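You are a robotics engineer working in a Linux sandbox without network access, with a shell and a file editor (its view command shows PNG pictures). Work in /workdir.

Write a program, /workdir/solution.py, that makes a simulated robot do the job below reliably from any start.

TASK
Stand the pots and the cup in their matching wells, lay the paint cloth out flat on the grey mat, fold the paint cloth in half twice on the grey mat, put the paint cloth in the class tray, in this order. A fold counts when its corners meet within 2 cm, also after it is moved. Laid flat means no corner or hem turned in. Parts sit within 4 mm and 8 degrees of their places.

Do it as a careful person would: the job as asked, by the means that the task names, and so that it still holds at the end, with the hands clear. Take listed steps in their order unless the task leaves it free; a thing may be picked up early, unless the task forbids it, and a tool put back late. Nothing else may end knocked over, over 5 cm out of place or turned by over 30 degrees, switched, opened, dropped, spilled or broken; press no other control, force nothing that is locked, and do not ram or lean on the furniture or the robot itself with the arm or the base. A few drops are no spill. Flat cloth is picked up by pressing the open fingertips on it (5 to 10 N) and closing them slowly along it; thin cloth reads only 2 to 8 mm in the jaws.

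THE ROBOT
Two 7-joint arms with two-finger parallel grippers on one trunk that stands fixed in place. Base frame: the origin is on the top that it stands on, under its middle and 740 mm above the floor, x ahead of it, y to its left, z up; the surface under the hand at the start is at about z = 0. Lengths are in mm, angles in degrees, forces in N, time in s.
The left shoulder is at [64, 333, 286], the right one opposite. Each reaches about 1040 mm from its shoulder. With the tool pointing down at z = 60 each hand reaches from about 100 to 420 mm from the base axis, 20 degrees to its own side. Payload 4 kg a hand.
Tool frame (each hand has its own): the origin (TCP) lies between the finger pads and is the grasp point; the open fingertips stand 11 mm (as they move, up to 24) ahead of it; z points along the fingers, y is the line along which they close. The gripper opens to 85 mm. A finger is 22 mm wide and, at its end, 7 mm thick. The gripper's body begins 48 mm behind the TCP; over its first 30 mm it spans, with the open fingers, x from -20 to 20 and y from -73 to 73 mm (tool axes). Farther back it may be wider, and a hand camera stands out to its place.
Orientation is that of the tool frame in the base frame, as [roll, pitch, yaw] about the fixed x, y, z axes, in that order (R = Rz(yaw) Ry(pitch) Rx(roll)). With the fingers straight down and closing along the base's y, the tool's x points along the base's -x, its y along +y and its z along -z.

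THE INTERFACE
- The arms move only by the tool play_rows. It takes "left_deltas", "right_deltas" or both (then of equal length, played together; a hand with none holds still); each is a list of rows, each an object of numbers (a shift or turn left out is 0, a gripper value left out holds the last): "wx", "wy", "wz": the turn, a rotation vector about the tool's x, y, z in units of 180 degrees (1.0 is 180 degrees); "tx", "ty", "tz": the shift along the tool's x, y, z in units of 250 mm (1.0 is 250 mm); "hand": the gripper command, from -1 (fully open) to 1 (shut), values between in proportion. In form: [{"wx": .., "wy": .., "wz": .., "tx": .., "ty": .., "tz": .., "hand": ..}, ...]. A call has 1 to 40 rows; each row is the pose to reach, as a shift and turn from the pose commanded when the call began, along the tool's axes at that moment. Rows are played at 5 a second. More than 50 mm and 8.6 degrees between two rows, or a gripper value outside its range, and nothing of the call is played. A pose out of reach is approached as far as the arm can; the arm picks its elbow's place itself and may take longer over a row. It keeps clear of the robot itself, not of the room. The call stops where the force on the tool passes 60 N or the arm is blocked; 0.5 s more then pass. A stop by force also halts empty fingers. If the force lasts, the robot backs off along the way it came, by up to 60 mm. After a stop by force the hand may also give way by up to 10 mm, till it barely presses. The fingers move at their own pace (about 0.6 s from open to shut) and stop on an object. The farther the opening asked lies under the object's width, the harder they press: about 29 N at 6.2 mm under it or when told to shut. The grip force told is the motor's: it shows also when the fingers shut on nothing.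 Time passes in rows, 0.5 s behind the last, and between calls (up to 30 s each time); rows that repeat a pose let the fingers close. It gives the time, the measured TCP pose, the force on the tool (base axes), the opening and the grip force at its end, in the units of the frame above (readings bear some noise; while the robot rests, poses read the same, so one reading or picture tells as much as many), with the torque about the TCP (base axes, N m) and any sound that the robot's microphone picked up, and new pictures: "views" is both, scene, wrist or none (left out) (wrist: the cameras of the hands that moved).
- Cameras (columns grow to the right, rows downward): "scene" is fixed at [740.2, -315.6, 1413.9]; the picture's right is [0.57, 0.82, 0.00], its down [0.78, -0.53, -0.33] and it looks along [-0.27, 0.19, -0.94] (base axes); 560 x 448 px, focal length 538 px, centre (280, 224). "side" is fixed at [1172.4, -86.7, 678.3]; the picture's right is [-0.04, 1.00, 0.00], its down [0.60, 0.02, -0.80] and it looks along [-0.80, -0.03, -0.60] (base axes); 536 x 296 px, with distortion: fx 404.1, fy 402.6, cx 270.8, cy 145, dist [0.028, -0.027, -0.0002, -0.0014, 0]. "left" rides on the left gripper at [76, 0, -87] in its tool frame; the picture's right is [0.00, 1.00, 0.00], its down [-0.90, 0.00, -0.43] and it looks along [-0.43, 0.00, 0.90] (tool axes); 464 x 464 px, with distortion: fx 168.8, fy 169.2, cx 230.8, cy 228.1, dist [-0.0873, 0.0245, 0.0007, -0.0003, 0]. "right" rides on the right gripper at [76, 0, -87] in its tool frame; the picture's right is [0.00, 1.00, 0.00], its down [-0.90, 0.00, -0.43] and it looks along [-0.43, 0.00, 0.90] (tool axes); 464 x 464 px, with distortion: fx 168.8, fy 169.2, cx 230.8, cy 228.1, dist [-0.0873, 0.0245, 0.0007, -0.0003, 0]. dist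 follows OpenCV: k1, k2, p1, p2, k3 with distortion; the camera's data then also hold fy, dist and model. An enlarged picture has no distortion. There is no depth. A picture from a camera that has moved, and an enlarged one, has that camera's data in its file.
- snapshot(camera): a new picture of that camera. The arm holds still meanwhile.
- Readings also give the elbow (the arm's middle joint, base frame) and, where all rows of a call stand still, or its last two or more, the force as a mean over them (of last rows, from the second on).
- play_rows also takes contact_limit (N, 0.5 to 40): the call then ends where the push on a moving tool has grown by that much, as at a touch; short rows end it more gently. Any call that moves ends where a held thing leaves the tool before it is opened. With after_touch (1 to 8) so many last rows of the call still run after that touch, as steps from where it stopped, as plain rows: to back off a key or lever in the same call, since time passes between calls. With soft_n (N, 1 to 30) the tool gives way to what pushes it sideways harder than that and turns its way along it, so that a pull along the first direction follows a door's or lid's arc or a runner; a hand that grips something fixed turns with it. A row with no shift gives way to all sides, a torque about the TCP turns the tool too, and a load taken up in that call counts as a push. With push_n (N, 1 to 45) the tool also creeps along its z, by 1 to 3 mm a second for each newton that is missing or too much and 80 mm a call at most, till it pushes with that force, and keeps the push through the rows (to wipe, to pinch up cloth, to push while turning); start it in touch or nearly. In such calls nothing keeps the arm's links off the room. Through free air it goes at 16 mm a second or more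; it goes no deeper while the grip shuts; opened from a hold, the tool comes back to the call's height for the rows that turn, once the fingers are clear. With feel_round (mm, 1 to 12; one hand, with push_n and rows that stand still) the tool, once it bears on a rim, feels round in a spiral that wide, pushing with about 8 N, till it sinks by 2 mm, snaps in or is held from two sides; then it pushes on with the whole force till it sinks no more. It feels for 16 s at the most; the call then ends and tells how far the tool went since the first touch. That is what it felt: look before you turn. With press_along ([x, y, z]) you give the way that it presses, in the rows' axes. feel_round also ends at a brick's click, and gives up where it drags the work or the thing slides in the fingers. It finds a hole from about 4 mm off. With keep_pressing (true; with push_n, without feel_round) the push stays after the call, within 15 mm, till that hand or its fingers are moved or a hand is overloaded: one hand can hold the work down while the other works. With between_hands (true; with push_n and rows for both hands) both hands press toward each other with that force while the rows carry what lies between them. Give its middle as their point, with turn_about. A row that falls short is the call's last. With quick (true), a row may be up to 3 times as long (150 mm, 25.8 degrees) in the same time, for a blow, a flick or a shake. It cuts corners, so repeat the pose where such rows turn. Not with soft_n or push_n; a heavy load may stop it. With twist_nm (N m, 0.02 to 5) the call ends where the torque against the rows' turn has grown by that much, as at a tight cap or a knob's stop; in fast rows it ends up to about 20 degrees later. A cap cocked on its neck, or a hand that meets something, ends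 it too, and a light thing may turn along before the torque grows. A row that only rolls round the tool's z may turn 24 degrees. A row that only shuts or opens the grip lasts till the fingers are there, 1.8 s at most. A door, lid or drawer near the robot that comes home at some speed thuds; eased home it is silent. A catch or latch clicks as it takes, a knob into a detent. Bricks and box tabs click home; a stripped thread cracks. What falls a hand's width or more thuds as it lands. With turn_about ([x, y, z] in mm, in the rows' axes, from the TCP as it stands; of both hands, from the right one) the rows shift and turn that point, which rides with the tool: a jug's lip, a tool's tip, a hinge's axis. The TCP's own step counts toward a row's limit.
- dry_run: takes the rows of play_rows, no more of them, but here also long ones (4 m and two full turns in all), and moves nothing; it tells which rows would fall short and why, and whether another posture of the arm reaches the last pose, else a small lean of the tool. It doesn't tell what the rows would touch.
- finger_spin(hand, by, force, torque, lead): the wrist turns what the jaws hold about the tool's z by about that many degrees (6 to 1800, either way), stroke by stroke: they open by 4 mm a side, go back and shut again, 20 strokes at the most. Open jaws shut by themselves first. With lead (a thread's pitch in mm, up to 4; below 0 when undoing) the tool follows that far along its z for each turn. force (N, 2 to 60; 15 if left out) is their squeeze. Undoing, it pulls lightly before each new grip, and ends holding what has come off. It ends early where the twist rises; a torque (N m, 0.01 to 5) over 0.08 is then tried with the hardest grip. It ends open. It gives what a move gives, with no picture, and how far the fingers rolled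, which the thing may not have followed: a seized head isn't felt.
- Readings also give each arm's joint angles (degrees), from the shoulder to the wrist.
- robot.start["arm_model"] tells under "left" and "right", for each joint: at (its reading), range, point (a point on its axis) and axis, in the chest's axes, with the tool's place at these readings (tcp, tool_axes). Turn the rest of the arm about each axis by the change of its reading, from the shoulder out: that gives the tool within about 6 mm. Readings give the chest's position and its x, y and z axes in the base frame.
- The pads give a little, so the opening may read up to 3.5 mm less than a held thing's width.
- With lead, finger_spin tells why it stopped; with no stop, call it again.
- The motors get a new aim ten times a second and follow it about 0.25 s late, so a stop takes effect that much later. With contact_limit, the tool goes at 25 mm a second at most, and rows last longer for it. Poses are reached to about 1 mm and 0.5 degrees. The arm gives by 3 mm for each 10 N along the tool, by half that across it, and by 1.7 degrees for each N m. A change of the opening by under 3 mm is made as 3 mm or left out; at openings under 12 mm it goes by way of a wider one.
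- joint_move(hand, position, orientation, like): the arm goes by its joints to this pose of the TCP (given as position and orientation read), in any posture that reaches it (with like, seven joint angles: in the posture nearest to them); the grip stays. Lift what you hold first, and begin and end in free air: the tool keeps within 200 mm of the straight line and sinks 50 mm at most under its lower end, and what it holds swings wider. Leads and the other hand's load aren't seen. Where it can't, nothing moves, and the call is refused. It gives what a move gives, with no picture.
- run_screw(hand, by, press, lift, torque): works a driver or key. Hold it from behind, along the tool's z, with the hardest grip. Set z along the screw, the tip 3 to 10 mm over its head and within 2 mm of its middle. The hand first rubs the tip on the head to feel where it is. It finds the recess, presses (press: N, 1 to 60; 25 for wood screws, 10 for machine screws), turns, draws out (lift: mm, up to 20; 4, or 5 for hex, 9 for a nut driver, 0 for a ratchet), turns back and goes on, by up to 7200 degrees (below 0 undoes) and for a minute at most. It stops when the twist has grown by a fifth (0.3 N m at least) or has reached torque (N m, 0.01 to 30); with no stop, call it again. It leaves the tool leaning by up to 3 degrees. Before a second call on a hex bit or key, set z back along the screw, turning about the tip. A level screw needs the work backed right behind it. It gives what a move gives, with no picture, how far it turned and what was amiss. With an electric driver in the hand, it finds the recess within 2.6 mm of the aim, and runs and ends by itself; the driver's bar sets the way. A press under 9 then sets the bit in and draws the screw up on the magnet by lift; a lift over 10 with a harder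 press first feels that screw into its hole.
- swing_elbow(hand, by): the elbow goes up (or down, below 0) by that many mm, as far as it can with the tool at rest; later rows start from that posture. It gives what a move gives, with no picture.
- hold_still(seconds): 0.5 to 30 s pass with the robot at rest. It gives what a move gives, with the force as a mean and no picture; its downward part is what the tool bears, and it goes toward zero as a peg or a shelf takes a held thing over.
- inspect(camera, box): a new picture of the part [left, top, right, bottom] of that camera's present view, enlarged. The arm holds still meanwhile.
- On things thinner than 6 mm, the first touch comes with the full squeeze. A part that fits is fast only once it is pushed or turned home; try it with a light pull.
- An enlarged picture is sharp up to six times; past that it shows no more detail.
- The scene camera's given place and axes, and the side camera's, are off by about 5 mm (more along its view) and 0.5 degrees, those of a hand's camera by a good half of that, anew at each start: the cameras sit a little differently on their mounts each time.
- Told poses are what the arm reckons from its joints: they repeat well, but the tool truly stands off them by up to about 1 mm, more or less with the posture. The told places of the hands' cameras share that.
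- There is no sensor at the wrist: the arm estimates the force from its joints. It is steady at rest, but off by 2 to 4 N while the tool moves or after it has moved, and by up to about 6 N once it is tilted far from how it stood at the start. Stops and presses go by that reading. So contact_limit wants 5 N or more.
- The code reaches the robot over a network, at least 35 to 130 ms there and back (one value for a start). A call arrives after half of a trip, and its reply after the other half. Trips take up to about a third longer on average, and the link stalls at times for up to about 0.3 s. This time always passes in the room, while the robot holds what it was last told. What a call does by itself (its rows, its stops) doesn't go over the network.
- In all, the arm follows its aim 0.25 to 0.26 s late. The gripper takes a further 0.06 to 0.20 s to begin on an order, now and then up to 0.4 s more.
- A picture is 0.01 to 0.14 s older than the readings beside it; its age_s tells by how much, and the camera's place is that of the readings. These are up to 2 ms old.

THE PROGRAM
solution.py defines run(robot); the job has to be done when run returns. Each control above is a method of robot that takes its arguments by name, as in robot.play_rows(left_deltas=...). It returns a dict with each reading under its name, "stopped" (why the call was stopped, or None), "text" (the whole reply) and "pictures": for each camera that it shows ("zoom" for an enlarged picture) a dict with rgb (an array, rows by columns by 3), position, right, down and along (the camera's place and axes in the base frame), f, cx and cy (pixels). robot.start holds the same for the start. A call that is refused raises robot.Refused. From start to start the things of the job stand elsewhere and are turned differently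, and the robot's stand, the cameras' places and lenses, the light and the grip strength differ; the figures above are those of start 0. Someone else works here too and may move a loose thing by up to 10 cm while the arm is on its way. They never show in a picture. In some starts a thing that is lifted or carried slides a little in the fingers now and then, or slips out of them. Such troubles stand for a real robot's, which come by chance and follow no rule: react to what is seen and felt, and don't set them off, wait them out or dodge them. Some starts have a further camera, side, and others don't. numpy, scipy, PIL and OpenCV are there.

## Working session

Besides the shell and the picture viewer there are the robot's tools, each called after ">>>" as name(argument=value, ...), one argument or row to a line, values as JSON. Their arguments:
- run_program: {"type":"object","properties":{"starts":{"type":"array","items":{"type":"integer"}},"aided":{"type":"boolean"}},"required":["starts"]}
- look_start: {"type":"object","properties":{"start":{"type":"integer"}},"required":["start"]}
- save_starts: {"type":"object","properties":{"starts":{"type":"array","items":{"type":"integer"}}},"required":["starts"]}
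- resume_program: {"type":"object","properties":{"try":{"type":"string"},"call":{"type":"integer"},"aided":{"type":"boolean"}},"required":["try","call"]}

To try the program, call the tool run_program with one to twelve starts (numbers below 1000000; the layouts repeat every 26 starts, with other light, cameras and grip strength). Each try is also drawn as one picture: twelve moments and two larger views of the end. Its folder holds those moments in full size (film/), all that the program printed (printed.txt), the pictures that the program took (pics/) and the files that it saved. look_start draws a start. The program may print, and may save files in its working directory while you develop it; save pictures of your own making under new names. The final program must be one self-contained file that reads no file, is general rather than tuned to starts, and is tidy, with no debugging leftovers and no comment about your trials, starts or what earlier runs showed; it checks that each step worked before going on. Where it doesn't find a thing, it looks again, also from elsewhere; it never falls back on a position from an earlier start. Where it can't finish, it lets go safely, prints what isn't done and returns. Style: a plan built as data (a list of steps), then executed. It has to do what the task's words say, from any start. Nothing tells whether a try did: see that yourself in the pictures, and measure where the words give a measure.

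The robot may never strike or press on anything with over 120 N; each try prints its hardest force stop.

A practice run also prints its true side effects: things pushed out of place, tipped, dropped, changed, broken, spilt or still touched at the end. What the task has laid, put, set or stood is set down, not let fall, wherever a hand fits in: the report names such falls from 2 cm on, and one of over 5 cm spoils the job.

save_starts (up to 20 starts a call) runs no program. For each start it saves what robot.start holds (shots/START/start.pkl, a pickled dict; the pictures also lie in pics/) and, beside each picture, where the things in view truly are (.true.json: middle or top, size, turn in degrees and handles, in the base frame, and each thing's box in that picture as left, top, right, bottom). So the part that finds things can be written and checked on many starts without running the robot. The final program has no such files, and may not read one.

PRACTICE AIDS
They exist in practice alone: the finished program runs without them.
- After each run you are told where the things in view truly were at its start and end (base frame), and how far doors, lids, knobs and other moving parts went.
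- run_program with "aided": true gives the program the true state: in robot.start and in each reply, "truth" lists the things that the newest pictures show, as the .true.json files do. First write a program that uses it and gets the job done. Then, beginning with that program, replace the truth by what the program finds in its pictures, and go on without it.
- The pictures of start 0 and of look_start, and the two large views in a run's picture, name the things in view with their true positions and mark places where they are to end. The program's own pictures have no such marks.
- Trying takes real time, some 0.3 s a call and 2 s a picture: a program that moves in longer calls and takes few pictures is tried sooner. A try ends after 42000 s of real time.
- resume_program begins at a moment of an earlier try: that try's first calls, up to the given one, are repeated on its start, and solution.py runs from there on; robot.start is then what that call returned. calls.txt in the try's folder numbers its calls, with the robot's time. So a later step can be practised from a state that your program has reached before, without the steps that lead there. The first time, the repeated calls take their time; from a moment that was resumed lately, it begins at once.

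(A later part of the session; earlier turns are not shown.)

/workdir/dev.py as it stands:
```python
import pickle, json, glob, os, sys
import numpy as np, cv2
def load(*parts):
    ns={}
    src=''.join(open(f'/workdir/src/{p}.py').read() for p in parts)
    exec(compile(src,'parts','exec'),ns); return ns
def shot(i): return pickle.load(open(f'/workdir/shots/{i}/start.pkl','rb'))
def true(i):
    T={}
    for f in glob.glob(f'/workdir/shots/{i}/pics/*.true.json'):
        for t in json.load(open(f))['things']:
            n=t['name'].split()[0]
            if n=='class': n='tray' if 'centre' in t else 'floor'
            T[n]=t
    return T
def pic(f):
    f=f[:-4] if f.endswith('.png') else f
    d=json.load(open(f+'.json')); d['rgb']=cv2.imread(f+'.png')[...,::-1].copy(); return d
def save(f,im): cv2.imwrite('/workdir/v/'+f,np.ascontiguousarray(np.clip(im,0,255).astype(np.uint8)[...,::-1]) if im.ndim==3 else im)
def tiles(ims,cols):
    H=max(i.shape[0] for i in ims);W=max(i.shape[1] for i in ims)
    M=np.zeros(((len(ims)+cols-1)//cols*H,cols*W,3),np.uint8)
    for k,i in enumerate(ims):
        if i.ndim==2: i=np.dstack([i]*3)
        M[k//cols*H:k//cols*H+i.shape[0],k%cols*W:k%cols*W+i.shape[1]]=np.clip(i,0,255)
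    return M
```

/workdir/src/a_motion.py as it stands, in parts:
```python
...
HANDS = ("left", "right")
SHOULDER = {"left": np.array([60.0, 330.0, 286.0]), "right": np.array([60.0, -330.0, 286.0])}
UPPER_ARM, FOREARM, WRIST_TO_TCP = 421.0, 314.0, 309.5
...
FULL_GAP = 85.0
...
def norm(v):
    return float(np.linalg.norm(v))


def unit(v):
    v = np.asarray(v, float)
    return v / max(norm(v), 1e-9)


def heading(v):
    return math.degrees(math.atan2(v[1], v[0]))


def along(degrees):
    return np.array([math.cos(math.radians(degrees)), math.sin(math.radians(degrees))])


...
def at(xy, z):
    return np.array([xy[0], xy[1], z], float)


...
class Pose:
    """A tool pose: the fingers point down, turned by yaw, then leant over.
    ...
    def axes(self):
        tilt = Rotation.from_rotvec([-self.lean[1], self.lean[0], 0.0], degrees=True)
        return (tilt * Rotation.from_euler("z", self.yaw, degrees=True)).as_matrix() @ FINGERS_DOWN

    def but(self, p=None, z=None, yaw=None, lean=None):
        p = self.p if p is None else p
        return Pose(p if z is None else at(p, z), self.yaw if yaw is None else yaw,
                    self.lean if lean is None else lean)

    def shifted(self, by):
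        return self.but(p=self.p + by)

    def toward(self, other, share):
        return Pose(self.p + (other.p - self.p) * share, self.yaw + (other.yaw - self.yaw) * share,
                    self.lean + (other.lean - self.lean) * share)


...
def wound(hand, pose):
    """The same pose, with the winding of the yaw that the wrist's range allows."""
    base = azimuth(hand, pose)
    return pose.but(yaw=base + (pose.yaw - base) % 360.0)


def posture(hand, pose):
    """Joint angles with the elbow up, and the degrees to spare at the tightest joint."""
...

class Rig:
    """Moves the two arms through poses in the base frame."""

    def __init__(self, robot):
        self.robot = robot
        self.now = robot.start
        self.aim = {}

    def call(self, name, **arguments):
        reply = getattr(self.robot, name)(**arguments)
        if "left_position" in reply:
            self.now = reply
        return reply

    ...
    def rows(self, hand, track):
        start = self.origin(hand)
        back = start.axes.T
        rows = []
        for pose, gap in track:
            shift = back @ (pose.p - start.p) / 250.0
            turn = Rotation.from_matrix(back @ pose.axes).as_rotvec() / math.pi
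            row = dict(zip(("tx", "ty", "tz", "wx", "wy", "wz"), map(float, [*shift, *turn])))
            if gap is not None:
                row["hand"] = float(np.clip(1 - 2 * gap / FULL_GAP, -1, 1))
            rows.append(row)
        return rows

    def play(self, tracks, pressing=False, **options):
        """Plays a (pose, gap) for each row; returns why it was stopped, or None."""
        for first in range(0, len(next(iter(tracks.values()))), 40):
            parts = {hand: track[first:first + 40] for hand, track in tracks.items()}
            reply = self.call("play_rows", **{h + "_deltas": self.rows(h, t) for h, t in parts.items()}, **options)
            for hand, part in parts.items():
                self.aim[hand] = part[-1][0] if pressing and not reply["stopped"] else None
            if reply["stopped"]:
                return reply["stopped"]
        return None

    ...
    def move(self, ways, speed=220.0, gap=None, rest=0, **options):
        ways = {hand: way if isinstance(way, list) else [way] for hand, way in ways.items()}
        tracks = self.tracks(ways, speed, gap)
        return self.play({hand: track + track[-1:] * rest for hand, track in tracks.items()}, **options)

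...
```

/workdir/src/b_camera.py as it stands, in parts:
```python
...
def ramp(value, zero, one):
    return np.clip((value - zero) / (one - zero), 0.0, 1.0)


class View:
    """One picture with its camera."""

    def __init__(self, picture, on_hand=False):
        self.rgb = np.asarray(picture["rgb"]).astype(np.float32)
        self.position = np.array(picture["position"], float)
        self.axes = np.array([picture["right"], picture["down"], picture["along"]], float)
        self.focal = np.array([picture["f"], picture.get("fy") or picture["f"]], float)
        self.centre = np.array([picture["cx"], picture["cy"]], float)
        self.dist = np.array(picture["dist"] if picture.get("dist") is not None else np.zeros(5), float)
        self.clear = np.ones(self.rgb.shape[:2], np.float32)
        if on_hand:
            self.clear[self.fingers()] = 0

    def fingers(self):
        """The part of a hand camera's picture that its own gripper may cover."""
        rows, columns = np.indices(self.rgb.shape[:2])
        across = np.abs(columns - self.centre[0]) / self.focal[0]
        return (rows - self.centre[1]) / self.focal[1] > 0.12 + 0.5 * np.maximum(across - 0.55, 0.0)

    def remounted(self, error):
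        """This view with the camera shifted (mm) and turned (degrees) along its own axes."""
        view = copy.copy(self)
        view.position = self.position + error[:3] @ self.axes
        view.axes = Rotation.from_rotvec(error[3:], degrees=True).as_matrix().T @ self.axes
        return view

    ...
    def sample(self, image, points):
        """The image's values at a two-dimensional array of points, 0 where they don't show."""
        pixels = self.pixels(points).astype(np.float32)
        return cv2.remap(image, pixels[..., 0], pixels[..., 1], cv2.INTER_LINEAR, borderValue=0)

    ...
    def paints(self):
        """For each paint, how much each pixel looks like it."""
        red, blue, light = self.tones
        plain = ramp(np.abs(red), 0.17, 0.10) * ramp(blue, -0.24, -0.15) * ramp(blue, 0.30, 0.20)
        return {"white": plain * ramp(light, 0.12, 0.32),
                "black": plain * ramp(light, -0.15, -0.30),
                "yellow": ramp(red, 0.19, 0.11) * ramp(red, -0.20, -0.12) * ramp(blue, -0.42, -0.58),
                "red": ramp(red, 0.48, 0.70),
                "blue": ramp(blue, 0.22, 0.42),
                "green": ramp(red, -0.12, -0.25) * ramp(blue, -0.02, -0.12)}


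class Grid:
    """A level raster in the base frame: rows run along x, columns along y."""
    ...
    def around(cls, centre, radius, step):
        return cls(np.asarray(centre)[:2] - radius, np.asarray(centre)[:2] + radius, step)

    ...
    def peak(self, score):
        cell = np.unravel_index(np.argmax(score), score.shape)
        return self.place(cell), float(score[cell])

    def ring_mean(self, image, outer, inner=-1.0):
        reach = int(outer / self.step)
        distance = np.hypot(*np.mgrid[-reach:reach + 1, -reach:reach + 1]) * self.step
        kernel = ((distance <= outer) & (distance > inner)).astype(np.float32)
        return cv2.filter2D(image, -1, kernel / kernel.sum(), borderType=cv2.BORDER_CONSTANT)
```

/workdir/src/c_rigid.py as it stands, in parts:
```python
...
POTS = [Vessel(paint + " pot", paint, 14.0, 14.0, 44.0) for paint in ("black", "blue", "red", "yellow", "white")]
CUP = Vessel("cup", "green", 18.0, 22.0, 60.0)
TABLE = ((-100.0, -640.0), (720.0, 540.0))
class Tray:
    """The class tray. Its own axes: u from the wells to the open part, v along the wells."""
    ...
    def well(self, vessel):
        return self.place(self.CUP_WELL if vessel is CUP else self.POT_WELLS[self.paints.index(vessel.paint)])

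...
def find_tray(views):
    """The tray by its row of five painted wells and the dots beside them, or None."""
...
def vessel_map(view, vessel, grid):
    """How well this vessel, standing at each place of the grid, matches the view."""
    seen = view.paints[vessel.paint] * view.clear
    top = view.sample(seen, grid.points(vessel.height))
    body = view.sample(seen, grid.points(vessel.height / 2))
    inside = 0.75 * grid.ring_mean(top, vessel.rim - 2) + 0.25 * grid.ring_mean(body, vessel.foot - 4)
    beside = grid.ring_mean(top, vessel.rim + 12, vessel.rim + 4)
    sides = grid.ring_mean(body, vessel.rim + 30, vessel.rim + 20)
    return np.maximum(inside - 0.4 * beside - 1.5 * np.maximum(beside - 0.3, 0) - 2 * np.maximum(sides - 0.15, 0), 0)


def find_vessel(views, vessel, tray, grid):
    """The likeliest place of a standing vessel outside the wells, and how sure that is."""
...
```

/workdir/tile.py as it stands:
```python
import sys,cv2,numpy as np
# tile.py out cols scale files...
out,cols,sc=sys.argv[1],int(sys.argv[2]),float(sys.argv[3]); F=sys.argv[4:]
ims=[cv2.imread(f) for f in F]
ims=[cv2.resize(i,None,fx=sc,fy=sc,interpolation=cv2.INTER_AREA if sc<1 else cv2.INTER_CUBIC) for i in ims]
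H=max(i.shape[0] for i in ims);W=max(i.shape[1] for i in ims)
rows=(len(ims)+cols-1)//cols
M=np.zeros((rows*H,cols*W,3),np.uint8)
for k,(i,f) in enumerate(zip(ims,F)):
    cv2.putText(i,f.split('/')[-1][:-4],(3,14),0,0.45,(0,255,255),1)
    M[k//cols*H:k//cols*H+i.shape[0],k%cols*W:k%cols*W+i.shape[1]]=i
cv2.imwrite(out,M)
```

```bash
cd /workdir; python3 - <<'E'
import re
s=open('src/b_camera.py').read()
s=s.replace('''                "green": ramp(red, -0.12, -0.25) * ramp(blue, -0.02, -0.12)}
''','''                "green": ramp(red, -0.12, -0.25) * ramp(blue, -0.02, -0.12),
                "teal": ramp(red, -0.35, -0.55) * ramp(blue, -0.15, -0.08) * ramp(blue, 0.35, 0.25),
                "beige": (ramp(red, 0.15, 0.10) * ramp(red, -0.06, -0.02) * ramp(blue, -0.06, -0.10)
                          * ramp(blue, -0.45, -0.38))}
''')
open('src/b_camera.py','w').write(s)
s=open('src/c_rigid.py').read()
s=s.replace('''    return np.maximum(inside - 0.4 * beside''','''    sides += grid.ring_mean(view.sample(view.paints["teal"], grid.points(vessel.height)), 60, 20)
    return np.maximum(inside - 0.4 * beside''')
s+='''
def find_dots(view, tray, reach):
    """The pixels of those of the tray's dots that show near where they are expected."""
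    found = {}
    for k, (dot, paint) in enumerate(zip(tray.dots(), tray.paints)):
        grid = Grid.around(dot, reach + 14, 0.5)
        points = grid.points(Tray.TOP)
        seen = view.sample(view.paints[paint] * view.clear, points)
        score = grid.ring_mean(seen, 3.0) - grid.ring_mean(seen, 8.0, 6.0)
        place, sure = grid.peak(score * (np.hypot(grid.x - dot[0], grid.y - dot[1]) < reach))
        if sure < 0.6:
            continue
        colour = view.sample(view.rgb, points)
        for _ in range(2):
            distance = np.hypot(grid.x - place[0], grid.y - place[1])
            wood = np.median(colour[(distance > 5.8) & (distance < 7.0)], axis=0)
            tint = np.median(colour[distance < 2.5], axis=0) - wood
            weight = ramp((colour - wood) @ tint / (tint @ tint), 0.25, 0.75) * (distance < 6.5)
            place = np.array([(weight * grid.x).sum(), (weight * grid.y).sum()]) / max(weight.sum(), 1e-6)
        if 35 < weight.sum() * grid.step ** 2 < 85:
            found[k] = view.pixels(at(place, Tray.TOP))
    return found


def fit_tray(tray, sightings, with_mount):
    """The tray that fits the dots seen, the camera's error on its mount, and the worst miss in pixels."""
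    def parts(x):
        return Tray(x[:2], x[2], tray.paints), (x[3:] if with_mount else np.zeros(6))

    def misses(x):
        fitted, error = parts(x)
        return np.concatenate([view.remounted(error).pixels(fitted.dots()[k]) - pixel
                               for view, dots in sightings for k, pixel in dots.items()])

    def cost(x):
        return np.concatenate([misses(x) / 0.25, parts(x)[1] / (3.0, 3.0, 3.0, 0.3, 0.3, 0.3)])

    x = optimize.least_squares(cost, [*tray.centre, tray.yaw] + [0.0] * 6 * with_mount, loss="soft_l1").x
    return *parts(x), float(np.abs(misses(x)).max())


def fit_vessel(view, vessel, near, foot_z=0.0):
    """The place of a standing vessel to a fraction of a millimetre, from its outline."""
    circle = np.array([along(a) for a in range(0, 360, 6)])
    rings = np.vstack([np.column_stack([circle * vessel.rim, np.full(60, vessel.height)]),
                       np.column_stack([circle * vessel.foot, np.zeros(60)])])
    best = np.array(near[:2], float)
    shade = np.log(view.rgb + 20.0)
    for reach, step, width in ((5.0, 0.5, 1.5), (0.8, 0.1, 1.0)):
        pixels = view.pixels(rings + at(best, foot_z))
        hull = cv2.convexHull(pixels.astype(np.float32), returnPoints=False)[:, 0]
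        points, normals = [], []
        for a, b in zip(hull, np.roll(hull, -1)):
            edge = pixels[b] - pixels[a]
            for share in np.arange(0, 1, min(1.0, 2.0 / max(norm(edge), 1e-3))):
                points.append(rings[a] + (rings[b] - rings[a]) * share)
                normals.append(unit([edge[1], -edge[0]]))
        shifts = best + np.mgrid[-reach:reach + 1e-6:step, -reach:reach + 1e-6:step].reshape(2, -1).T
        spots = view.pixels(np.array(points) + np.column_stack([shifts, np.full(len(shifts), foot_z)])[:, None])
        outer, inner = ((spots + sign * width * np.array(normals)).astype(np.float32) for sign in (1, -1))
        jump = (cv2.remap(shade, outer[..., 0], outer[..., 1], cv2.INTER_CUBIC)
                - cv2.remap(shade, inner[..., 0], inner[..., 1], cv2.INTER_CUBIC))
        paint = view.paints[vessel.paint]
        change = (cv2.remap(paint, inner[..., 0], inner[..., 1], cv2.INTER_LINEAR)
                  - cv2.remap(paint, outer[..., 0], outer[..., 1], cv2.INTER_LINEAR))
        score = np.sqrt(np.linalg.norm(jump, axis=2)).mean(axis=1) + (step > 0.2) * 0.3 * change.mean(axis=1)
        best = shifts[np.argmax(score)]
    return best

'''
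open('src/c_rigid.py','w').write(s)
s=open('src/a_motion.py').read()
s=s.replace('''class Rig:''','''def swing(hand, start, end):
    """Poses from start to end that take the wrist round the arm's base, with the lean turning along."""
    def polar(pose):
        wrist = (pose.p - WRIST_TO_TCP * pose.axes[:, 2] - SHOULDER[hand])[:2]
        lean = [pose.lean @ along(pose.yaw), pose.lean @ along(pose.yaw + 90)]
        return np.array([norm(wrist), heading(wrist), pose.p[2], pose.yaw, *lean])

    a, b = polar(start), polar(end)
    count = 1 + int(max(abs(b[1] - a[1]) / 15, abs(b[3] - a[3]) / 40))
    poses = []
    for k in range(1, count + 1):
        radius, bearing, z, yaw, ahead, aside = a + (b - a) * k / count
        pose = Pose((0, 0, 0), yaw, ahead * along(yaw) + aside * along(yaw + 90))
        wrist = SHOULDER[hand][:2] + radius * along(bearing)
        poses.append(pose.but(p=wrist + WRIST_TO_TCP * pose.axes[:2, 2], z=z))
    return poses


class Trouble(Exception):
    """A step that can't be done."""


class Rig:''')
s=s.replace('''        self.aim = {}
''','''        self.aim = {}
        self.mount = {hand: np.zeros(6) for hand in HANDS}
''')
s=s.replace('''            if reply["stopped"]:
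                return reply["stopped"]
''','''            trace(self, tracks)  #D
            if reply["stopped"]:
                return reply["stopped"]
''')
s+='''    def reachable(self, ways):
        """Whether the robot itself finds every pose of these ways in reach and clear of its body."""
        rows = {hand + "_deltas": self.rows(hand, [(pose, None) for pose in way]) for hand, way in ways.items()}
        try:
            text = self.call("dry_run", **rows)["text"]
            log("   dry:", text[:150])  #D
            return "fall short" not in text
        except self.robot.Refused as why:
            log("   dry refused", why)  #D
            return False

    def view(self, camera):
        """The camera's picture from the last call, or else a new one."""
        picture = (self.now.get("pictures") or {}).get(camera)
        picture = picture or self.call("snapshot", camera=camera)["pictures"][camera]
        return View(picture, True).remounted(self.mount[camera]) if camera in HANDS else View(picture)

'''
open('src/a_motion.py','w').write(s)
E
cat > src/d_pots.py <<'E'

CAMERA_ON_TOOL = np.array([76.0, 0.0, -87.0])
LEFT_PARK = Pose((430, 400, 330), 130)


def look_pose(hand, target, distance, yaw):
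    """The pose in which the hand's camera stands straight over a place."""
    pose = Pose((0, 0, 0), yaw)
    return wound(hand, pose.but(p=at(target, distance) - pose.axes @ CAMERA_ON_TOOL))


def hand_balls(gap):
    """Balls (x, y, z, radius in the tool frame) that cover the open hand and the wrist."""
    balls = [(0, 0, -75, 36), (76, 0, -87, 25), (40, 0, -100, 25), (0, 0, -130, 46), (0, 0, -190, 50),
             (60, 0, -170, 35), (0, 0, -250, 50), (0, 0, -310, 60)]
    for side in (-1, 1):
        balls += [(x, side * (gap / 2 + 3.5), 17, 6) for x in (-6, 6)]
        balls += [(0, side * (gap / 2 + 6), -2, 12), (0, side * (gap / 2 + 16), -32, 18), (0, side * 52, -65, 22)]
    return np.array(balls, float)


def clearance(pose, gap, posts):
    """The least room between the hand and upright posts (x, y, radius, top)."""
    balls = hand_balls(gap)
    centres = pose.p + balls[:, :3] @ pose.axes.T
    beside = np.linalg.norm(centres[:, None, :2] - posts[:, :2], axis=2) - posts[:, 2]
    above = centres[:, None, 2] - posts[:, 3]
    distance = np.where((beside > 0) | (above > 0), np.hypot(np.maximum(beside, 0), np.maximum(above, 0)),
                        np.maximum(beside, above))
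    return float((distance - balls[:, 3:]).min())


ROBOT_POSTS = [(0, 0, 60, 125), (-20, 0, 35, 700), (60, -330, 58, 340), (60, 330, 58, 340)]


class PotWork:
    """Stands the pots and the cup in their wells, with the right hand."""

    hand = "right"

    def __init__(self, rig):
        self.rig = rig
        self.tray = None
        self.places = {}
        self.stood = set()
        self.cloth_posts = []

    def go(self, pose, **options):
        """Takes the empty hand to a pose, above everything on the table."""
        here = self.rig.pose(self.hand)
        way = [here.but(z=125)] if here.p[2] < 115 and norm((pose.p - here.p)[:2]) > 15 else []
        way += swing(self.hand, way[-1] if way else here, pose.but(z=max(pose.p[2], 125)) if way else pose)
        return self.rig.move({self.hand: way + [pose]}, **options)

    def survey(self, extra=()):
        """Looks over the table from above and notes where the vessels and the cloth are."""
        views = []
        for target, yaw in (((400, -330), 90), ((270, -130), 130), *extra):
            pose = look_pose(self.hand, target, 400, yaw)
            self.rig.move({self.hand: [self.rig.pose(self.hand).but(z=max(self.rig.pose(self.hand).p[2], 150)), pose],
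                           "left": [self.rig.pose("left"), LEFT_PARK]}, gap=FULL_GAP, views="wrist")
            views.append(self.rig.view(self.hand))
        self.tray = self.tray or find_tray(views) or find_tray([self.rig.view("scene")])
        if self.tray is None:
            raise Trouble("the tray wasn't found")
        grid = Grid(*TABLE, 3.0)
        for vessel in POTS + [CUP]:
            self.places.pop(vessel, None)
            if vessel not in self.stood:
                place, sure = find_vessel(views, vessel, self.tray, grid)
                if sure < 0.9:
                    views.append(self.rig.view("scene"))
                    place, sure = find_vessel(views, vessel, self.tray, grid)
                    views.pop()
                log("survey", vessel.name, place, round(sure, 2))  #D
                if sure > 0.35:
                    self.places[vessel] = place
        grid = Grid(*TABLE, 10.0)
        cloth = np.min([1 - v.sample(v.clear, grid.points(10)) * (1 - v.sample(
            cv2.blur(np.maximum(v.paints["beige"], v.paints["red"]), (5, 5)), grid.points(10))) for v in views], axis=0)
        cloth *= np.max([v.sample(v.clear, grid.points(10)) for v in views], axis=0)
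        labels, count = ndimage.label(ndimage.binary_opening(cloth > 0.4, np.ones((2, 2))))
        heap = labels == 1 + np.argmax(np.bincount(labels.ravel(), minlength=2)[1:])
        depth = ndimage.distance_transform_edt(heap)
        self.cloth_posts = [(x, y, 7, min(80, 25 * d)) for x, y, d in zip(grid.x[heap], grid.y[heap], depth[heap])]
        log("cloth posts", len(self.cloth_posts), np.round(np.mean(self.cloth_posts, 0)) if self.cloth_posts else None)  #D

    def look_at_tray(self, yaw=90.0, height=205.0):
        self.go(look_pose(self.hand, self.tray.dots()[2], height, yaw), gap=60, rest=1, views="wrist")
        view = self.rig.view(self.hand)
        dots = find_dots(view, self.tray, 10)
        if len(dots) < 4:
            self.tray = find_tray([view]) or self.tray
            dots = find_dots(view, self.tray, 10)
        return view, dots

    def measure_tray(self):
        """Finds the wells closely; seen from several sides they also tell how the camera sits."""
        self.rig.mount[self.hand] = np.zeros(6)
        sightings = []
        for yaw, height in ((90, 260), (90, 190), (175, 190), (260, 200)):
            view, dots = self.look_at_tray(yaw, height)
            log("dots", yaw, height, len(dots))  #D
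            if len(dots) >= 3:
                sightings.append((view, dots))
                self.tray = fit_tray(self.tray, sightings[-1:], False)[0]
        if len(sightings) < 2:
            raise Trouble("the wells' marks weren't found")
        self.tray, self.rig.mount[self.hand], miss = fit_tray(self.tray, sightings, True)
        log("tray", self.tray.centre.round(2), round(self.tray.yaw, 2), self.tray.paints, self.rig.mount[self.hand].round(2), miss)  #D

    def posts(self, but=None, cloth=True):
        posts = [(*place, v.rim + 1, v.height) for v, place in self.places.items() if v is not but]
        posts += [(*self.tray.well(v), v.rim + 1, v.height + Tray.FLOOR) for v in self.stood if v is not but]
        rim = [(u, v) for u in np.linspace(-110, 110, 12) for v in np.linspace(-113, 113, 12)]
        posts += [(*self.tray.place(uv), 12, Tray.TOP) for uv in rim]
        return np.array(posts + (self.cloth_posts if cloth else []), float)

    def carry_way(self, vessel, grasp, goal):
        """The way of a held vessel from its grasp to over the goal, just clear of what stands between."""
        way = [grasp] + swing(self.hand, grasp, goal)
        line = np.concatenate([np.linspace(a.p[:2], b.p[:2], 8) for a, b in zip(way, way[1:])])
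        posts = self.posts(but=vessel)
        near = np.linalg.norm(line[:, None] - posts[:, :2], axis=2).min(axis=0) < posts[:, 2] + vessel.rim + 14
        z = grasp.p[2] + posts[near, 3].max(initial=Tray.TOP) + 10
        while z < 200 and min(clearance(a.toward(b, s).but(z=z), 2 * vessel.rim, posts)
                              for a, b in zip(way, way[1:]) for s in (0.3, 0.6, 1.0)) < 8:
            z += 10
        return [pose.but(z=z) for pose in way]

    def goal_for(self, vessel, grasp, yaw):
        lean = (grasp.lean @ along(grasp.yaw)) * along(yaw)
        return wound(self.hand, Pose(at(self.tray.well(vessel), grasp.p[2] + Tray.FLOOR), yaw, lean))

    def plan_grasp(self, vessel):
        """A grasp that clears the neighbours and can be carried to the well, with the yaw there."""
        place, here = self.places[vessel], self.rig.pose(self.hand)
        gap = 2 * vessel.rim + 22
        hard = np.vstack([self.posts(but=vessel, cloth=False)])
        soft = np.array(self.cloth_posts + ROBOT_POSTS[:1], float)
        seated = np.array([(*self.tray.well(v), v.rim, v.height + Tray.FLOOR) for v in self.stood] + ROBOT_POSTS)
        options = []
        for yaw, tilt in itertools.product(range(0, 360, 15), (0, -10, 10, -20, 20, -30, 30, -40, 40)):
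            grasp = wound(self.hand, Pose(at(place, vessel.height - 1 + abs(tilt) / 12), yaw, tilt * along(yaw)))
            joints, spare = posture(self.hand, grasp)
            if spare < 7:
                continue
            room = min(clearance(grasp, gap, hard), clearance(grasp, gap, np.array(ROBOT_POSTS, float)) - 10)
            if room < 3:
                continue
            cost = (2.0 * max(14 - room, 0) + 1.5 * max(8 - clearance(grasp, gap, soft), 0) + 0.5 * abs(tilt)
                    + 0.7 * max(18 - spare, 0) + 0.03 * abs(grasp.yaw - here.yaw))
            for end in (self.tray.yaw + 90, self.tray.yaw + 270):
                goal = self.goal_for(vessel, grasp, end)
                if posture(self.hand, goal)[1] > 6 and clearance(goal, 2 * vessel.rim + 10, seated) > 1:
                    options.append((cost + 0.05 * abs(goal.yaw - grasp.yaw), grasp, goal))
        refused = []
        for cost, grasp, goal in sorted(options, key=lambda option: option[0]):
            if any(abs(grasp.yaw - o.yaw) < 20 and norm(grasp.lean - o.lean) < 9.5 for o in refused):
                continue
            log("  try grasp", grasp.yaw, grasp.lean.round(), goal.yaw, round(cost, 1))  #D
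            way = swing(self.hand, here, grasp.but(z=125)) + [grasp] + self.carry_way(vessel, grasp, goal) + [goal]
            if self.rig.reachable({self.hand: way}):
                return grasp, goal.yaw
            refused.append(grasp)
            if len(refused) > 14:
                break
        return None

    def sight(self, vessel, reach):
        """Where the hand's camera sees the vessel near its noted place, or None."""
        view = self.rig.view(self.hand)
        place, sure = find_vessel([view], vessel, self.tray, Grid.around(self.places[vessel], reach + 60, 2.0))
        log("  sight", vessel.name, place, round(sure, 2))  #D
        if sure < 0.3 or norm(place - self.places[vessel]) > reach:
            return None
        return fit_vessel(view, vessel, place)

    def pick(self, vessel):
        """Grips the vessel; returns the grasp, the yaw for the well and its place in the hand, or None."""
        plan = self.plan_grasp(vessel)
        if plan is None:
            return None
        grasp, end_yaw = plan
        width = 2 * vessel.rim
        self.go(grasp.but(z=vessel.height + 50), gap=width + 22, rest=1, views="wrist")
        for z, reach, slack in ((grasp.p[2], 140, 12.0), (None, 25, 3.0)):
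            place = self.sight(vessel, reach)
            if place is None:
                del self.places[vessel]
                return None
            shift, self.places[vessel] = norm(place - self.places[vessel]), place
            log("  fit", place.round(2), "shift", round(shift, 2), true_xy(self.rig, vessel))  #D
            if shift > slack:
                return None
            if z is not None:
                grasp = grasp.but(p=place, z=z)
                self.rig.move({self.hand: grasp.but(z=vessel.height + 30)})
                if self.rig.move({self.hand: grasp}, speed=60, rest=1, views="wrist", contact_limit=10):
                    return None
        grasp = self.rig.pose(self.hand)
        self.rig.move({self.hand: grasp}, gap=width - 7 if vessel is not CUP else width - 5, rest=1, views="wrist")
        if not width - 7 < self.rig.gap(self.hand) < width + 3:
            self.rig.move({self.hand: grasp}, gap=width + 22)
            return None
        return grasp, end_yaw, (place - grasp.p[:2]) @ along(grasp.yaw)

    def insert(self, vessel, goal):
        """Lowers the held vessel into its well; tells whether it got to the well's floor."""
        rig, hand = self.rig, self.hand
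        rig.move({hand: goal.shifted((0, 0, Tray.TOP - Tray.FLOOR + 4))}, speed=100, rest=1, views="wrist")
        for _ in range(3):
            stopped = rig.move({hand: goal.shifted((0, 0, -2.0))}, speed=25, contact_limit=8)
            height = rig.pose(hand).p[2] - goal.p[2]
            log("  insert height", round(height, 2))  #D
            if height < 2.5:
                return True
            if stopped and rig.now[hand + "_ft_force"][2] > 2:
                break
        down = rig.pose(hand).axes.T @ (0, 0, -1)
        rig.move({hand: rig.pose(hand)}, rest=1, push_n=10, feel_round=5, press_along=[float(v) for v in down])
        log(rig.now["text"][-400:])  #D
        return rig.pose(hand).p[2] - goal.p[2] < 2.5

    def stand(self, vessel):
        rig, hand = self.rig, self.hand
        for attempt in range(6):
            if vessel not in self.places:
                self.survey()
                if vessel not in self.places:
                    continue
            held = self.pick(vessel)
            if held is None:
                continue
            grasp, end_yaw, ahead = held
            goal = self.goal_for(vessel, grasp, end_yaw).shifted(at(-ahead * along(end_yaw), 0))
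            way = self.carry_way(vessel, grasp, goal)
            del self.places[vessel]
            stopped = rig.move({hand: way}, speed=170)
            if stopped:
                log("  carry stopped", stopped)  #D
                rig.move({hand: rig.pose(hand)}, gap=60)
                continue
            if self.insert(vessel, goal):
                rig.move({hand: rig.pose(hand)}, gap=2 * vessel.rim + 10, rest=1)
                self.stood.add(vessel)
                rig.move({hand: rig.pose(hand).but(z=125)})
                return
            log("  insert failed")  #D
            raise Trouble("insert")
        raise Trouble("the %s isn't in its well" % vessel.name)

E
cat > src/x_dev.py <<'E'
import time
T0 = time.time()
def log(*a):
    with open('log.txt', 'a') as f: print(*a, file=f)
def thing(r, name):
    return [t for t in (r.get('truth') or []) if t['name'].startswith(name)]
def true_xy(g, v):
    t = thing(g.now, v.paint + ' ')
    return t[0]['centre'] if t else ''
def trace(g, hands, tag=''):
    L = g.now; g.n = getattr(g, 'n', 0) + 1
    log(f"     .{tag} t={L['t']} R{time.time()-T0:.0f}", *[f"{h[0]}:{L[h+'_position']} F{[round(v) for v in L[h+'_ft_force']]} g{L[h+'_finger_gap']} q{[round(v) for v in L[h+'_joint angles']]}".replace(', ',',') for h in hands], ' '.join(L.get('pictures') or {}))
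    for l in L['text'].split('\n'):
        if not l.startswith(('t:', 'left_', 'right_', 'chest', 'left joints', 'right joints')): log('       !', l[:220])
def truth(g, r=None, quiet=False):
    t = thing(r or g.now, 'paint cloth')
    if not t:
        t = thing(g.call('snapshot', camera='scene'), 'paint cloth')
    if t:
        t = t[0]
        if not quiet: log('  TRUE cloth', {k: v for k, v in t.items() if k not in ('name', 'box', 'corners')})
        return np.array(t['own_corners']), np.array(t['centre'])
E
cat > src/e4.py <<'E'
def run(robot):
    g = Rig(robot); W = PotWork(g)
    W.survey(); W.measure_tray()
    for v in [CUP] + POTS:
        try: W.stand(v)
        except Trouble as e:
            print('trouble', e); break
    W.look_at_tray()
E
cat src/a_motion.py src/b_camera.py src/c_rigid.py src/d_pots.py src/x_dev.py src/e4.py > solution.py; python3 -c "import solution"
```

```text
(no output)
```

>>> run_program(
  starts=[11,22],
  aided=true,
)

```text
start 11: the program ran to its end; ended at 96 s after 68 calls; force stops 0; side effects: none; picture: runs/006_start11/film.png
truly, at the start (base frame, mm): white class paint pot middle [115.0, -137.0, 22.0], turned -19.0 degrees; yellow class paint pot middle [14.0, -86.0, 22.0], turned -24.0 degrees; red class paint pot middle [420.0, -83.0, 22.0], turned 83.0 degrees; blue class paint pot middle [90.0, 0.0, 22.0], turned -8.0 degrees; black class paint pot middle [180.0, -76.0, 22.0], turned -1.0 degrees; green rinsing cup middle [533.0, -60.0, 30.0], turned -131.0 degrees; paint cloth middle [219.0, -315.0, 21.0], its own corners [[231.0, -313.0, 1.0], [136.0, -396.0, 5.0], [316.0, -341.0, 1.0], [229.0, -156.0, 1.0]], 27% lying open; grey mat top [360.0, 220.0, 0.0], turned -90.0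 degrees; class tray top [472.0, -262.0, 6.0], turned -90.0 degrees; class tray middle [445.0, -262.0, 10.0], turned -90.0 degrees
truly, at the end (base frame, mm): white class paint pot middle [115.0, -137.0, 22.0], turned -19.0 degrees; yellow class paint pot middle [14.0, -86.0, 22.0], turned -24.0 degrees; red class paint pot middle [420.0, -83.0, 22.0], turned 83.0 degrees; blue class paint pot middle [90.0, 0.0, 22.0], turned -8.0 degrees; black class paint pot middle [180.0, -76.0, 22.0], turned -1.0 degrees; green rinsing cup middle [533.0, -60.0, 30.0], turned -131.0 degrees; paint cloth middle [219.0, -315.0, 21.0], its own corners [[231.0, -313.0, 1.0], [136.0, -396.0, 5.0], [316.0, -341.0, 1.0], [229.0, -156.0, 1.0]], 27% lying open; grey mat top [360.0, 220.0, 0.0], turned -90.0 degrees; class tray top [472.0, -262.0, 6.0], turned -90.0 degrees; class tray middle [445.0, -262.0, 10.0], turned -90.0 degrees; folded teal t-shirt middle [481.0, 605.0, 31.0], turned -89.0 degrees; folded teal t-shirt middle [480.0, 597.0, 10.0], turned -91.0 degrees; teal t-shirt middle [225.0, 613.0, 31.0], its own corners (two of the hem, then the upper outer ends) [[147.0, 606.0, 1.0], [219.0, 616.0, 1.0], [275.0, 512.0, 1.0], [171.0, 688.0, 1.0]], the middle of its top edge [309.0, 589.0, 5.0], 20% lying open
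trouble the cup isn't in its well

start 22: the program ran to its end; ended at 91 s after 44 calls; force stops 0; side effects: none; picture: runs/006_start22/film.png
truly, at the start (base frame, mm): white class paint pot middle [277.0, -277.0, 22.0], turned -157.0 degrees; yellow class paint pot middle [139.0, -286.0, 22.0], turned 29.0 degrees; red class paint pot middle [361.0, -266.0, 22.0], turned -36.0 degrees; blue class paint pot middle [-9.0, -161.0, 22.0], turned -63.0 degrees; black class paint pot middle [589.0, -275.0, 22.0], turned -3.0 degrees; green rinsing cup middle [479.0, -290.0, 30.0], turned -130.0 degrees; paint cloth middle [208.0, -515.0, 21.0], its own corners [[230.0, -519.0, 1.0], [141.0, -590.0, 1.0], [275.0, -579.0, 1.0], [237.0, -365.0, 1.0]], 28% lying open; grey mat top [360.0, 20.0, 0.0], turned -90.0 degrees; class tray top [472.0, -462.0, 6.0], turned -90.0 degrees; class tray middle [445.0, -462.0, 10.0], turned -90.0 degrees
truly, at the end (base frame, mm): white class paint pot middle [277.0, -277.0, 22.0], turned -157.0 degrees; yellow class paint pot middle [139.0, -286.0, 22.0], turned 29.0 degrees; red class paint pot middle [361.0, -266.0, 22.0], turned -36.0 degrees; blue class paint pot middle [-9.0, -161.0, 22.0], turned -63.0 degrees; black class paint pot middle [589.0, -275.0, 22.0], turned -3.0 degrees; green rinsing cup middle [479.0, -290.0, 30.0], turned -130.0 degrees; paint cloth middle [208.0, -515.0, 21.0], its own corners [[230.0, -519.0, 1.0], [141.0, -590.0, 1.0], [275.0, -579.0, 1.0], [237.0, -365.0, 1.0]], 28% lying open; grey mat top [360.0, 20.0, 0.0], turned -90.0 degrees; class tray top [472.0, -462.0, 6.0], turned -90.0 degrees; class tray middle [445.0, -462.0, 10.0], turned -90.0 degrees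; folded teal t-shirt middle [481.0, 405.0, 31.0], turned -89.0 degrees; folded teal t-shirt middle [480.0, 397.0, 10.0], turned -91.0 degrees; teal t-shirt middle [224.0, 413.0, 31.0], its own corners (two of the hem, then the upper outer ends) [[147.0, 406.0, 1.0], [219.0, 416.0, 1.0], [275.0, 312.0, 1.0], [170.0, 488.0, 1.0]], the middle of its top edge [309.0, 389.0, 5.0], 20% lying open
trouble the cup isn't in its well
```

```bash
cd /workdir; ls runs/006_start11; head -40 runs/006_start11/log.txt | cut -c1-220; echo; sed -n 10,30p runs/006_start22/log.txt | cut -c1-220
```

```text
calls.txt
film
film.png
log.txt
pics
printed.txt
solution.py
     . t=4.2 R13 r:[400.7,-254.0,312.8] F[2,-3,2] g85.2 q[14,6,1,99,0,75,-102] l:[429.1,400.4,330.3] F[1,0,0] g85.2 q[-24,10,-15,92,2,79,58] right left
     . t=6.3 R20 r:[220.9,-71.1,314.8] F[1,-3,-2] g85.2 q[36,1,-22,104,0,75,-108] l:[430.4,399.8,330.0] F[1,1,0] g85.2 q[-23,10,-15,91,3,79,58] right left
survey black pot [ 308. -112.] 0.79
survey blue pot [83. -1.] 1.77
survey red pot [407. -85.] 1.84
survey yellow pot [ 14. -88.] 0.94
survey white pot [ 110. -136.] 1.6
survey cup [524. -61.] 1.66
cloth posts 162 [ 252. -293.    7.   49.]
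     . t=10.4 R37 r:[375.5,-163.1,172.6] F[1,-2,1] g60.4 q[22,17,-6,114,2,49,-120] right
dots 90 260 4
     . t=11.8 R42 r:[374.9,-161.2,103.0] F[0,-3,3] g60.4 q[24,25,-5,120,3,35,-122] right
dots 90 190 5
     . t=15.4 R51 r:[300.1,-232.0,103.1] F[2,-2,0] g60.4 q[1,18,-26,136,17,29,-45] right
dots 175 190 4
     . t=19.0 R62 r:[362.6,-314.2,113.3] F[0,-2,-1] g60.0 q[-33,26,-47,128,31,38,44] right
dots 260 200 5
tray [ 444.32 -263.18] 0.04 ['black', 'blue', 'red', 'yellow', 'white'] [ 0.23 -0.54 -0.25  0.07 -0.28 -0.09] 0.2153400441834208
  try grasp 270.0 [-0. -0.] 270.04290477618736 0.3
   dry: every row is in reach
     . t=22.1 R71 r:[523.9,-60.8,110.2] F[1,-2,2] g66.0 q[8,49,-42,82,35,62,34] right
  sight cup [532. -53.] 0.94
  fit [532.9 -58.8] shift 9.17 [533.0, -60.0, 30.0]
     . t=22.9 R75 r:[533.9,-58.5,90.6] F[0,-2,1] g66.5 q[8,51,-41,82,36,60,34] 
     . t=25.0 R81 r:[532.2,-59.3,58.2] F[1,-1,0] g66.0 q[9,54,-39,83,37,57,33] right
  sight cup [531.9 -41.8] 0.2
     . t=30.8 R99 r:[398.6,-254.9,312.6] F[1,0,0] g85.2 q[6,6,-7,99,0,74,-103] l:[430.1,400.3,329.5] F[0,0,-1] g85.2 q[-23,10,-15,92,2,79,58] right left
     . t=32.8 R108 r:[221.0,-71.6,313.1] F[0,-3,0] g85.2 q[29,2,-30,104,1,75,-108] l:[429.8,399.5,330.6] F[0,-1,0] g85.2 q[-23,10,-15,92,2,79,58] right left
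survey black pot [ 308. -109.] 0.89
survey blue pot [83. -1.] 1.54
survey red pot [410. -85.] 1.8
survey yellow pot [  8. -85.] 1.15
survey white pot [ 110. -136.] 1.62
survey cup [524. -61.] 1.57
cloth posts 158 [ 254. -296.    7.   47.]
  try grasp 90.0 [0. 0.] 90.04290477618737 1.2
   dry: every row is in reach
     . t=37.5 R128 r:[523.8,-60.9,109.1] F[1,-3,-1] g66.0 q[22,43,-14,84,12,55,-129] right
  sight cup [532. -67.] 0.79
  fit [534.1 -63.6] shift 10.43 [533.0, -60.0, 30.0]

     . t=10.8 R43 r:[375.2,-363.6,173.7] F[-1,0,-1] g60.3 q[23,13,35,122,-10,48,-72] right
dots 90 260 5
     . t=12.3 R48 r:[376.3,-362.1,102.4] F[-1,0,-1] g60.0 q[17,22,30,128,-20,34,-63] right
dots 90 190 5
     . t=15.9 R61 r:[300.2,-431.1,103.4] F[-1,0,0] g60.3 q[-12,16,13,137,-7,28,26] right
dots 175 190 4
     . t=19.5 R74 r:[364.9,-514.9,112.9] F[0,0,0] g60.3 q[-36,24,-6,119,4,38,107] right
dots 260 200 4
tray [ 446.47 -463.06] -0.06 ['black', 'blue', 'red', 'yellow', 'white'] [-1.86 -0.44 -1.32 -0.09 -0.07  0.04] 0.5027448236685927
  try grasp 270.0 [-0. -0.] 269.9443966848269 0.3
   dry: every row is in reach
     . t=22.4 R83 r:[475.8,-292.4,110.8] F[-1,0,0] g66.1 q[-1,30,-9,108,7,42,79] right
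  sight cup [ 480. -286.] 0.99
  fit [ 482.2 -289. ] shift 6.89 [479.0, -290.0, 30.0]
     . t=23.2 R85 r:[482.8,-288.9,89.5] F[-1,0,-1] g66.1 q[-1,33,-8,108,7,40,78] 
     . t=25.2 R92 r:[481.4,-288.9,59.3] F[0,0,0] g66.1 q[0,36,-8,110,8,35,77] right
  sight cup [ 479.2 -274. ] 0.14
     . t=31.0 R109 r:[400.8,-253.8,314.0] F[0,0,-1] g85.3 q[28,6,17,99,-2,75,-100] l:[430.6,400.3,330.1] F[0,-1,1] g85.3 q[33,12,54,93,-10,80,73] right left
     . t=33.8 R119 r:[222.3,-71.9,313.0] F[-1,0,-1] g85.3 q[50,0,-7,105,0,74,-108] l:[429.8,399.6,330.0] F[2,0,1] g85.3 q[33,12,54,93,-10,80,73] right left
survey black pot [ 587. -277.] 0.91
survey blue pot [  -1. -163.] 1.55
```

```bash
cd /workdir/runs/006_start11/pics; ls *.png | head -20 | tr '\n' ' '; F=($(ls *_right.png | grep -v ^000)); python3 /workdir/tile.py /workdir/v/a.png 3 1.0 ${F[0]} ${F[1]} ${F[3]} ${F[4]} ${F[6]} ${F[7]}
```

```text
000_left.png 000_right.png 000_scene.png 000_side.png 001_left.png 001_right.png 002_left.png 002_right.png 004_scene.png 005_scene.png 006_scene.png 007_scene.png 008_right.png 009_right.png 010_right.png 012_right.png 014_right.png 017_right.png 018_left.png 018_right.png 
```

View /workdir/v/a.png

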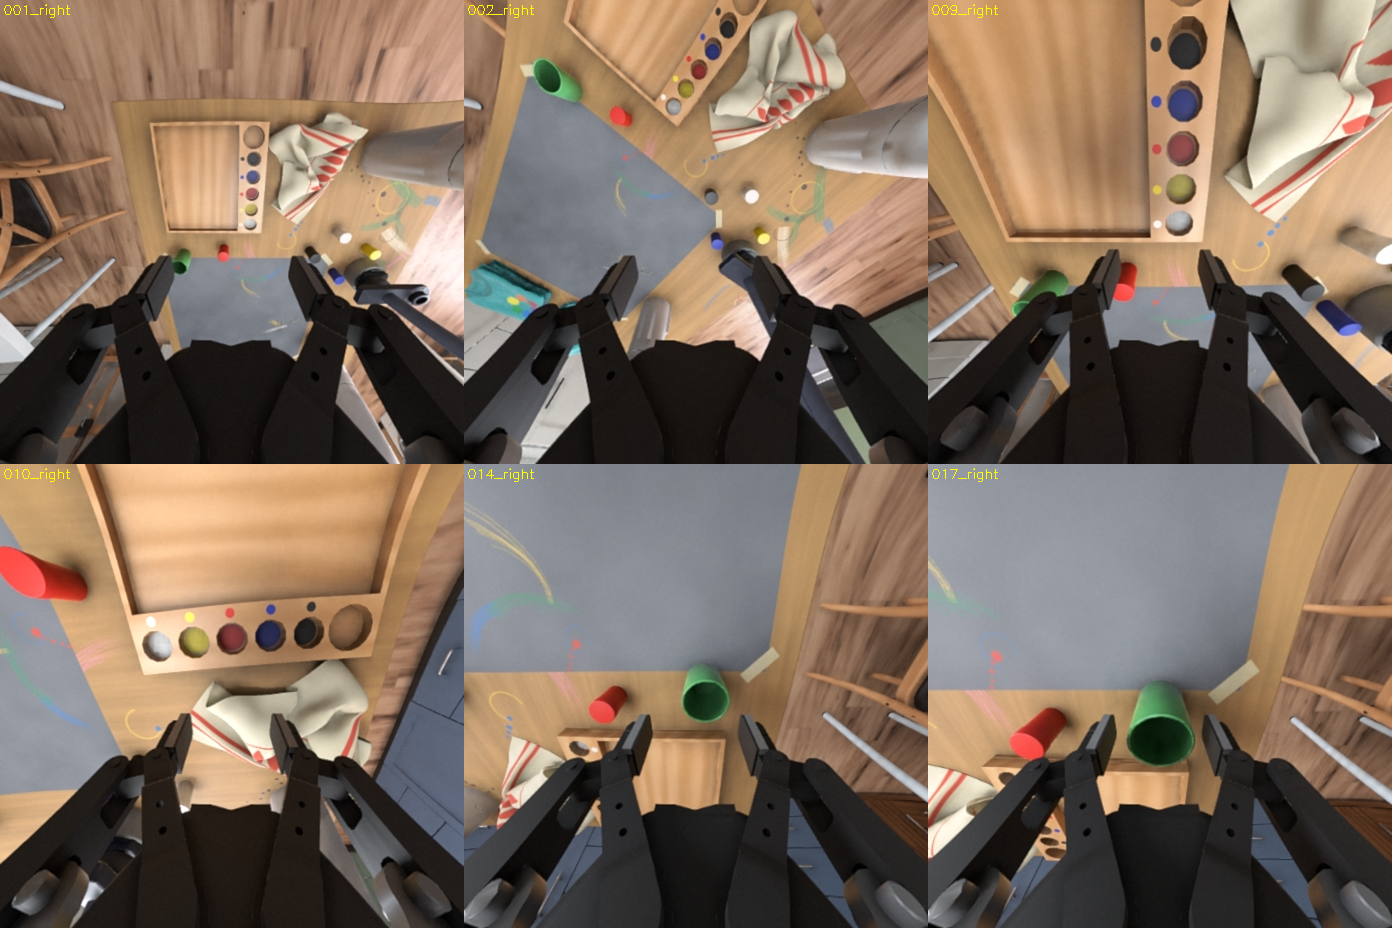

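```bash
cd /workdir; python3 - <<'E'
s=open('src/b_camera.py').read()
s=s.replace('def __init__(self, picture, on_hand=False):','def __init__(self, picture, gap=None):')
s=s.replace('''        if on_hand:
            self.clear[self.fingers()] = 0
''','''        if gap is not None:
            self.clear[self.fingers(gap)] = 0
''')
a=s.index('    def fingers(self):'); b=s.index('    def remounted')
s=s[:a]+'''    def fingers(self, gap):
        """The part of a hand camera's picture that its own gripper covers at this opening."""
        rows, columns = np.indices(self.rgb.shape[:2])
        across = np.abs(columns - self.centre[0]) / self.focal[0]
        pad = gap / 252.0
        edge = np.interp(across, (pad - 0.03, pad - 0.02, pad + 0.11, pad + 0.25, pad + 0.5, 1.4),
                         (0.6, 0.08, 0.08, 0.31, 0.35, 0.85))
        return (rows - self.centre[1]) / self.focal[1] > edge

'''+s[b:]
open('src/b_camera.py','w').write(s)
s=open('src/a_motion.py').read()
s=s.replace('View(picture, True).remounted','View(picture, self.gap(camera)).remounted')
open('src/a_motion.py','w').write(s)
E
cat > t3.py <<'E'
from dev import *
globals().update(load('a_motion','b_camera','c_rigid'))
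m=np.array([ 0.23,-0.54,-0.25,0.07,-0.28,-0.09])
ims=[]
for f,gap,ves,c in (('014',66,CUP,(533,-60)),('017',66,CUP,(533,-60)),('017',66,POTS[2],(420,-83)),('010',60,POTS[2],(420,-83))):
    v=View(pic(f'runs/006_start11/pics/{f}_right'),gap).remounted(m)
    for z in (ves.height,0):
        G=Grid.around(c,32,0.2); im=v.sample(v.rgb*(0.6+0.4*v.clear[...,None]),G.points(z)); im=np.ascontiguousarray(im.astype(np.uint8))
        for r in (ves.rim if z else ves.foot,): cv2.circle(im,(160,160),int(r*5),(255,255,255),1)
        ims.append(im)
save('a.png',tiles(ims,4))
tr=Tray((445,-262),0,[p.paint for p in POTS]); G=Grid(*TABLE,3.0)
for f in ('001','002'):
    v=View(pic(f'runs/006_start11/pics/{f}_right'),85).remounted(m)
    for ves in POTS+[CUP]: print(f,ves.name,find_vessel([v],ves,tr,G))
    p=v.pixels([180,-76,44]).round().astype(int); print([t[p[1],p[0]] for t in v.tones], v.rgb[p[1],p[0]])
    p=v.pixels([400,50,0]).round().astype(int); print([t[p[1],p[0]] for t in v.tones], v.rgb[p[1],p[0]])
E
python3 t3.py
```

```text
001 black pot (array([-91.,  68.]), 0.4941224455833435)
001 blue pot (array([95., -7.]), 0.8135825395584106)
001 red pot (array([419., -88.]), 0.8602301478385925)
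001 yellow pot (array([ 23., -85.]), 0.38418006896972656)
001 white pot (array([ 113., -136.]), 0.6742743849754333)
001 cup (array([518., -76.]), 0.5966999530792236)
[np.float32(-0.040040016), np.float32(-0.0046076775), np.float32(-0.41122913)] [93. 94. 98.]
[np.float32(-0.05654335), np.float32(0.009575844), np.float32(-0.073414326)] [130. 134. 142.]
002 black pot (array([   5., -451.]), 0.5548486709594727)
002 blue pot (array([92., -4.]), 0.8899186849594116)
002 red pot (array([413., -85.]), 0.8955066204071045)
002 yellow pot (array([ 14., -88.]), 0.6628862023353577)
002 white pot (array([ 110., -139.]), 0.9451413750648499)
002 cup (array([527., -61.]), 0.8382514119148254)
[np.float32(-0.056141853), np.float32(0.0209136), np.float32(-0.18838978)] [115. 119. 123.]
[np.float32(-0.056322575), np.float32(0.048793316), np.float32(-0.097362995)] [127. 131. 140.]
```

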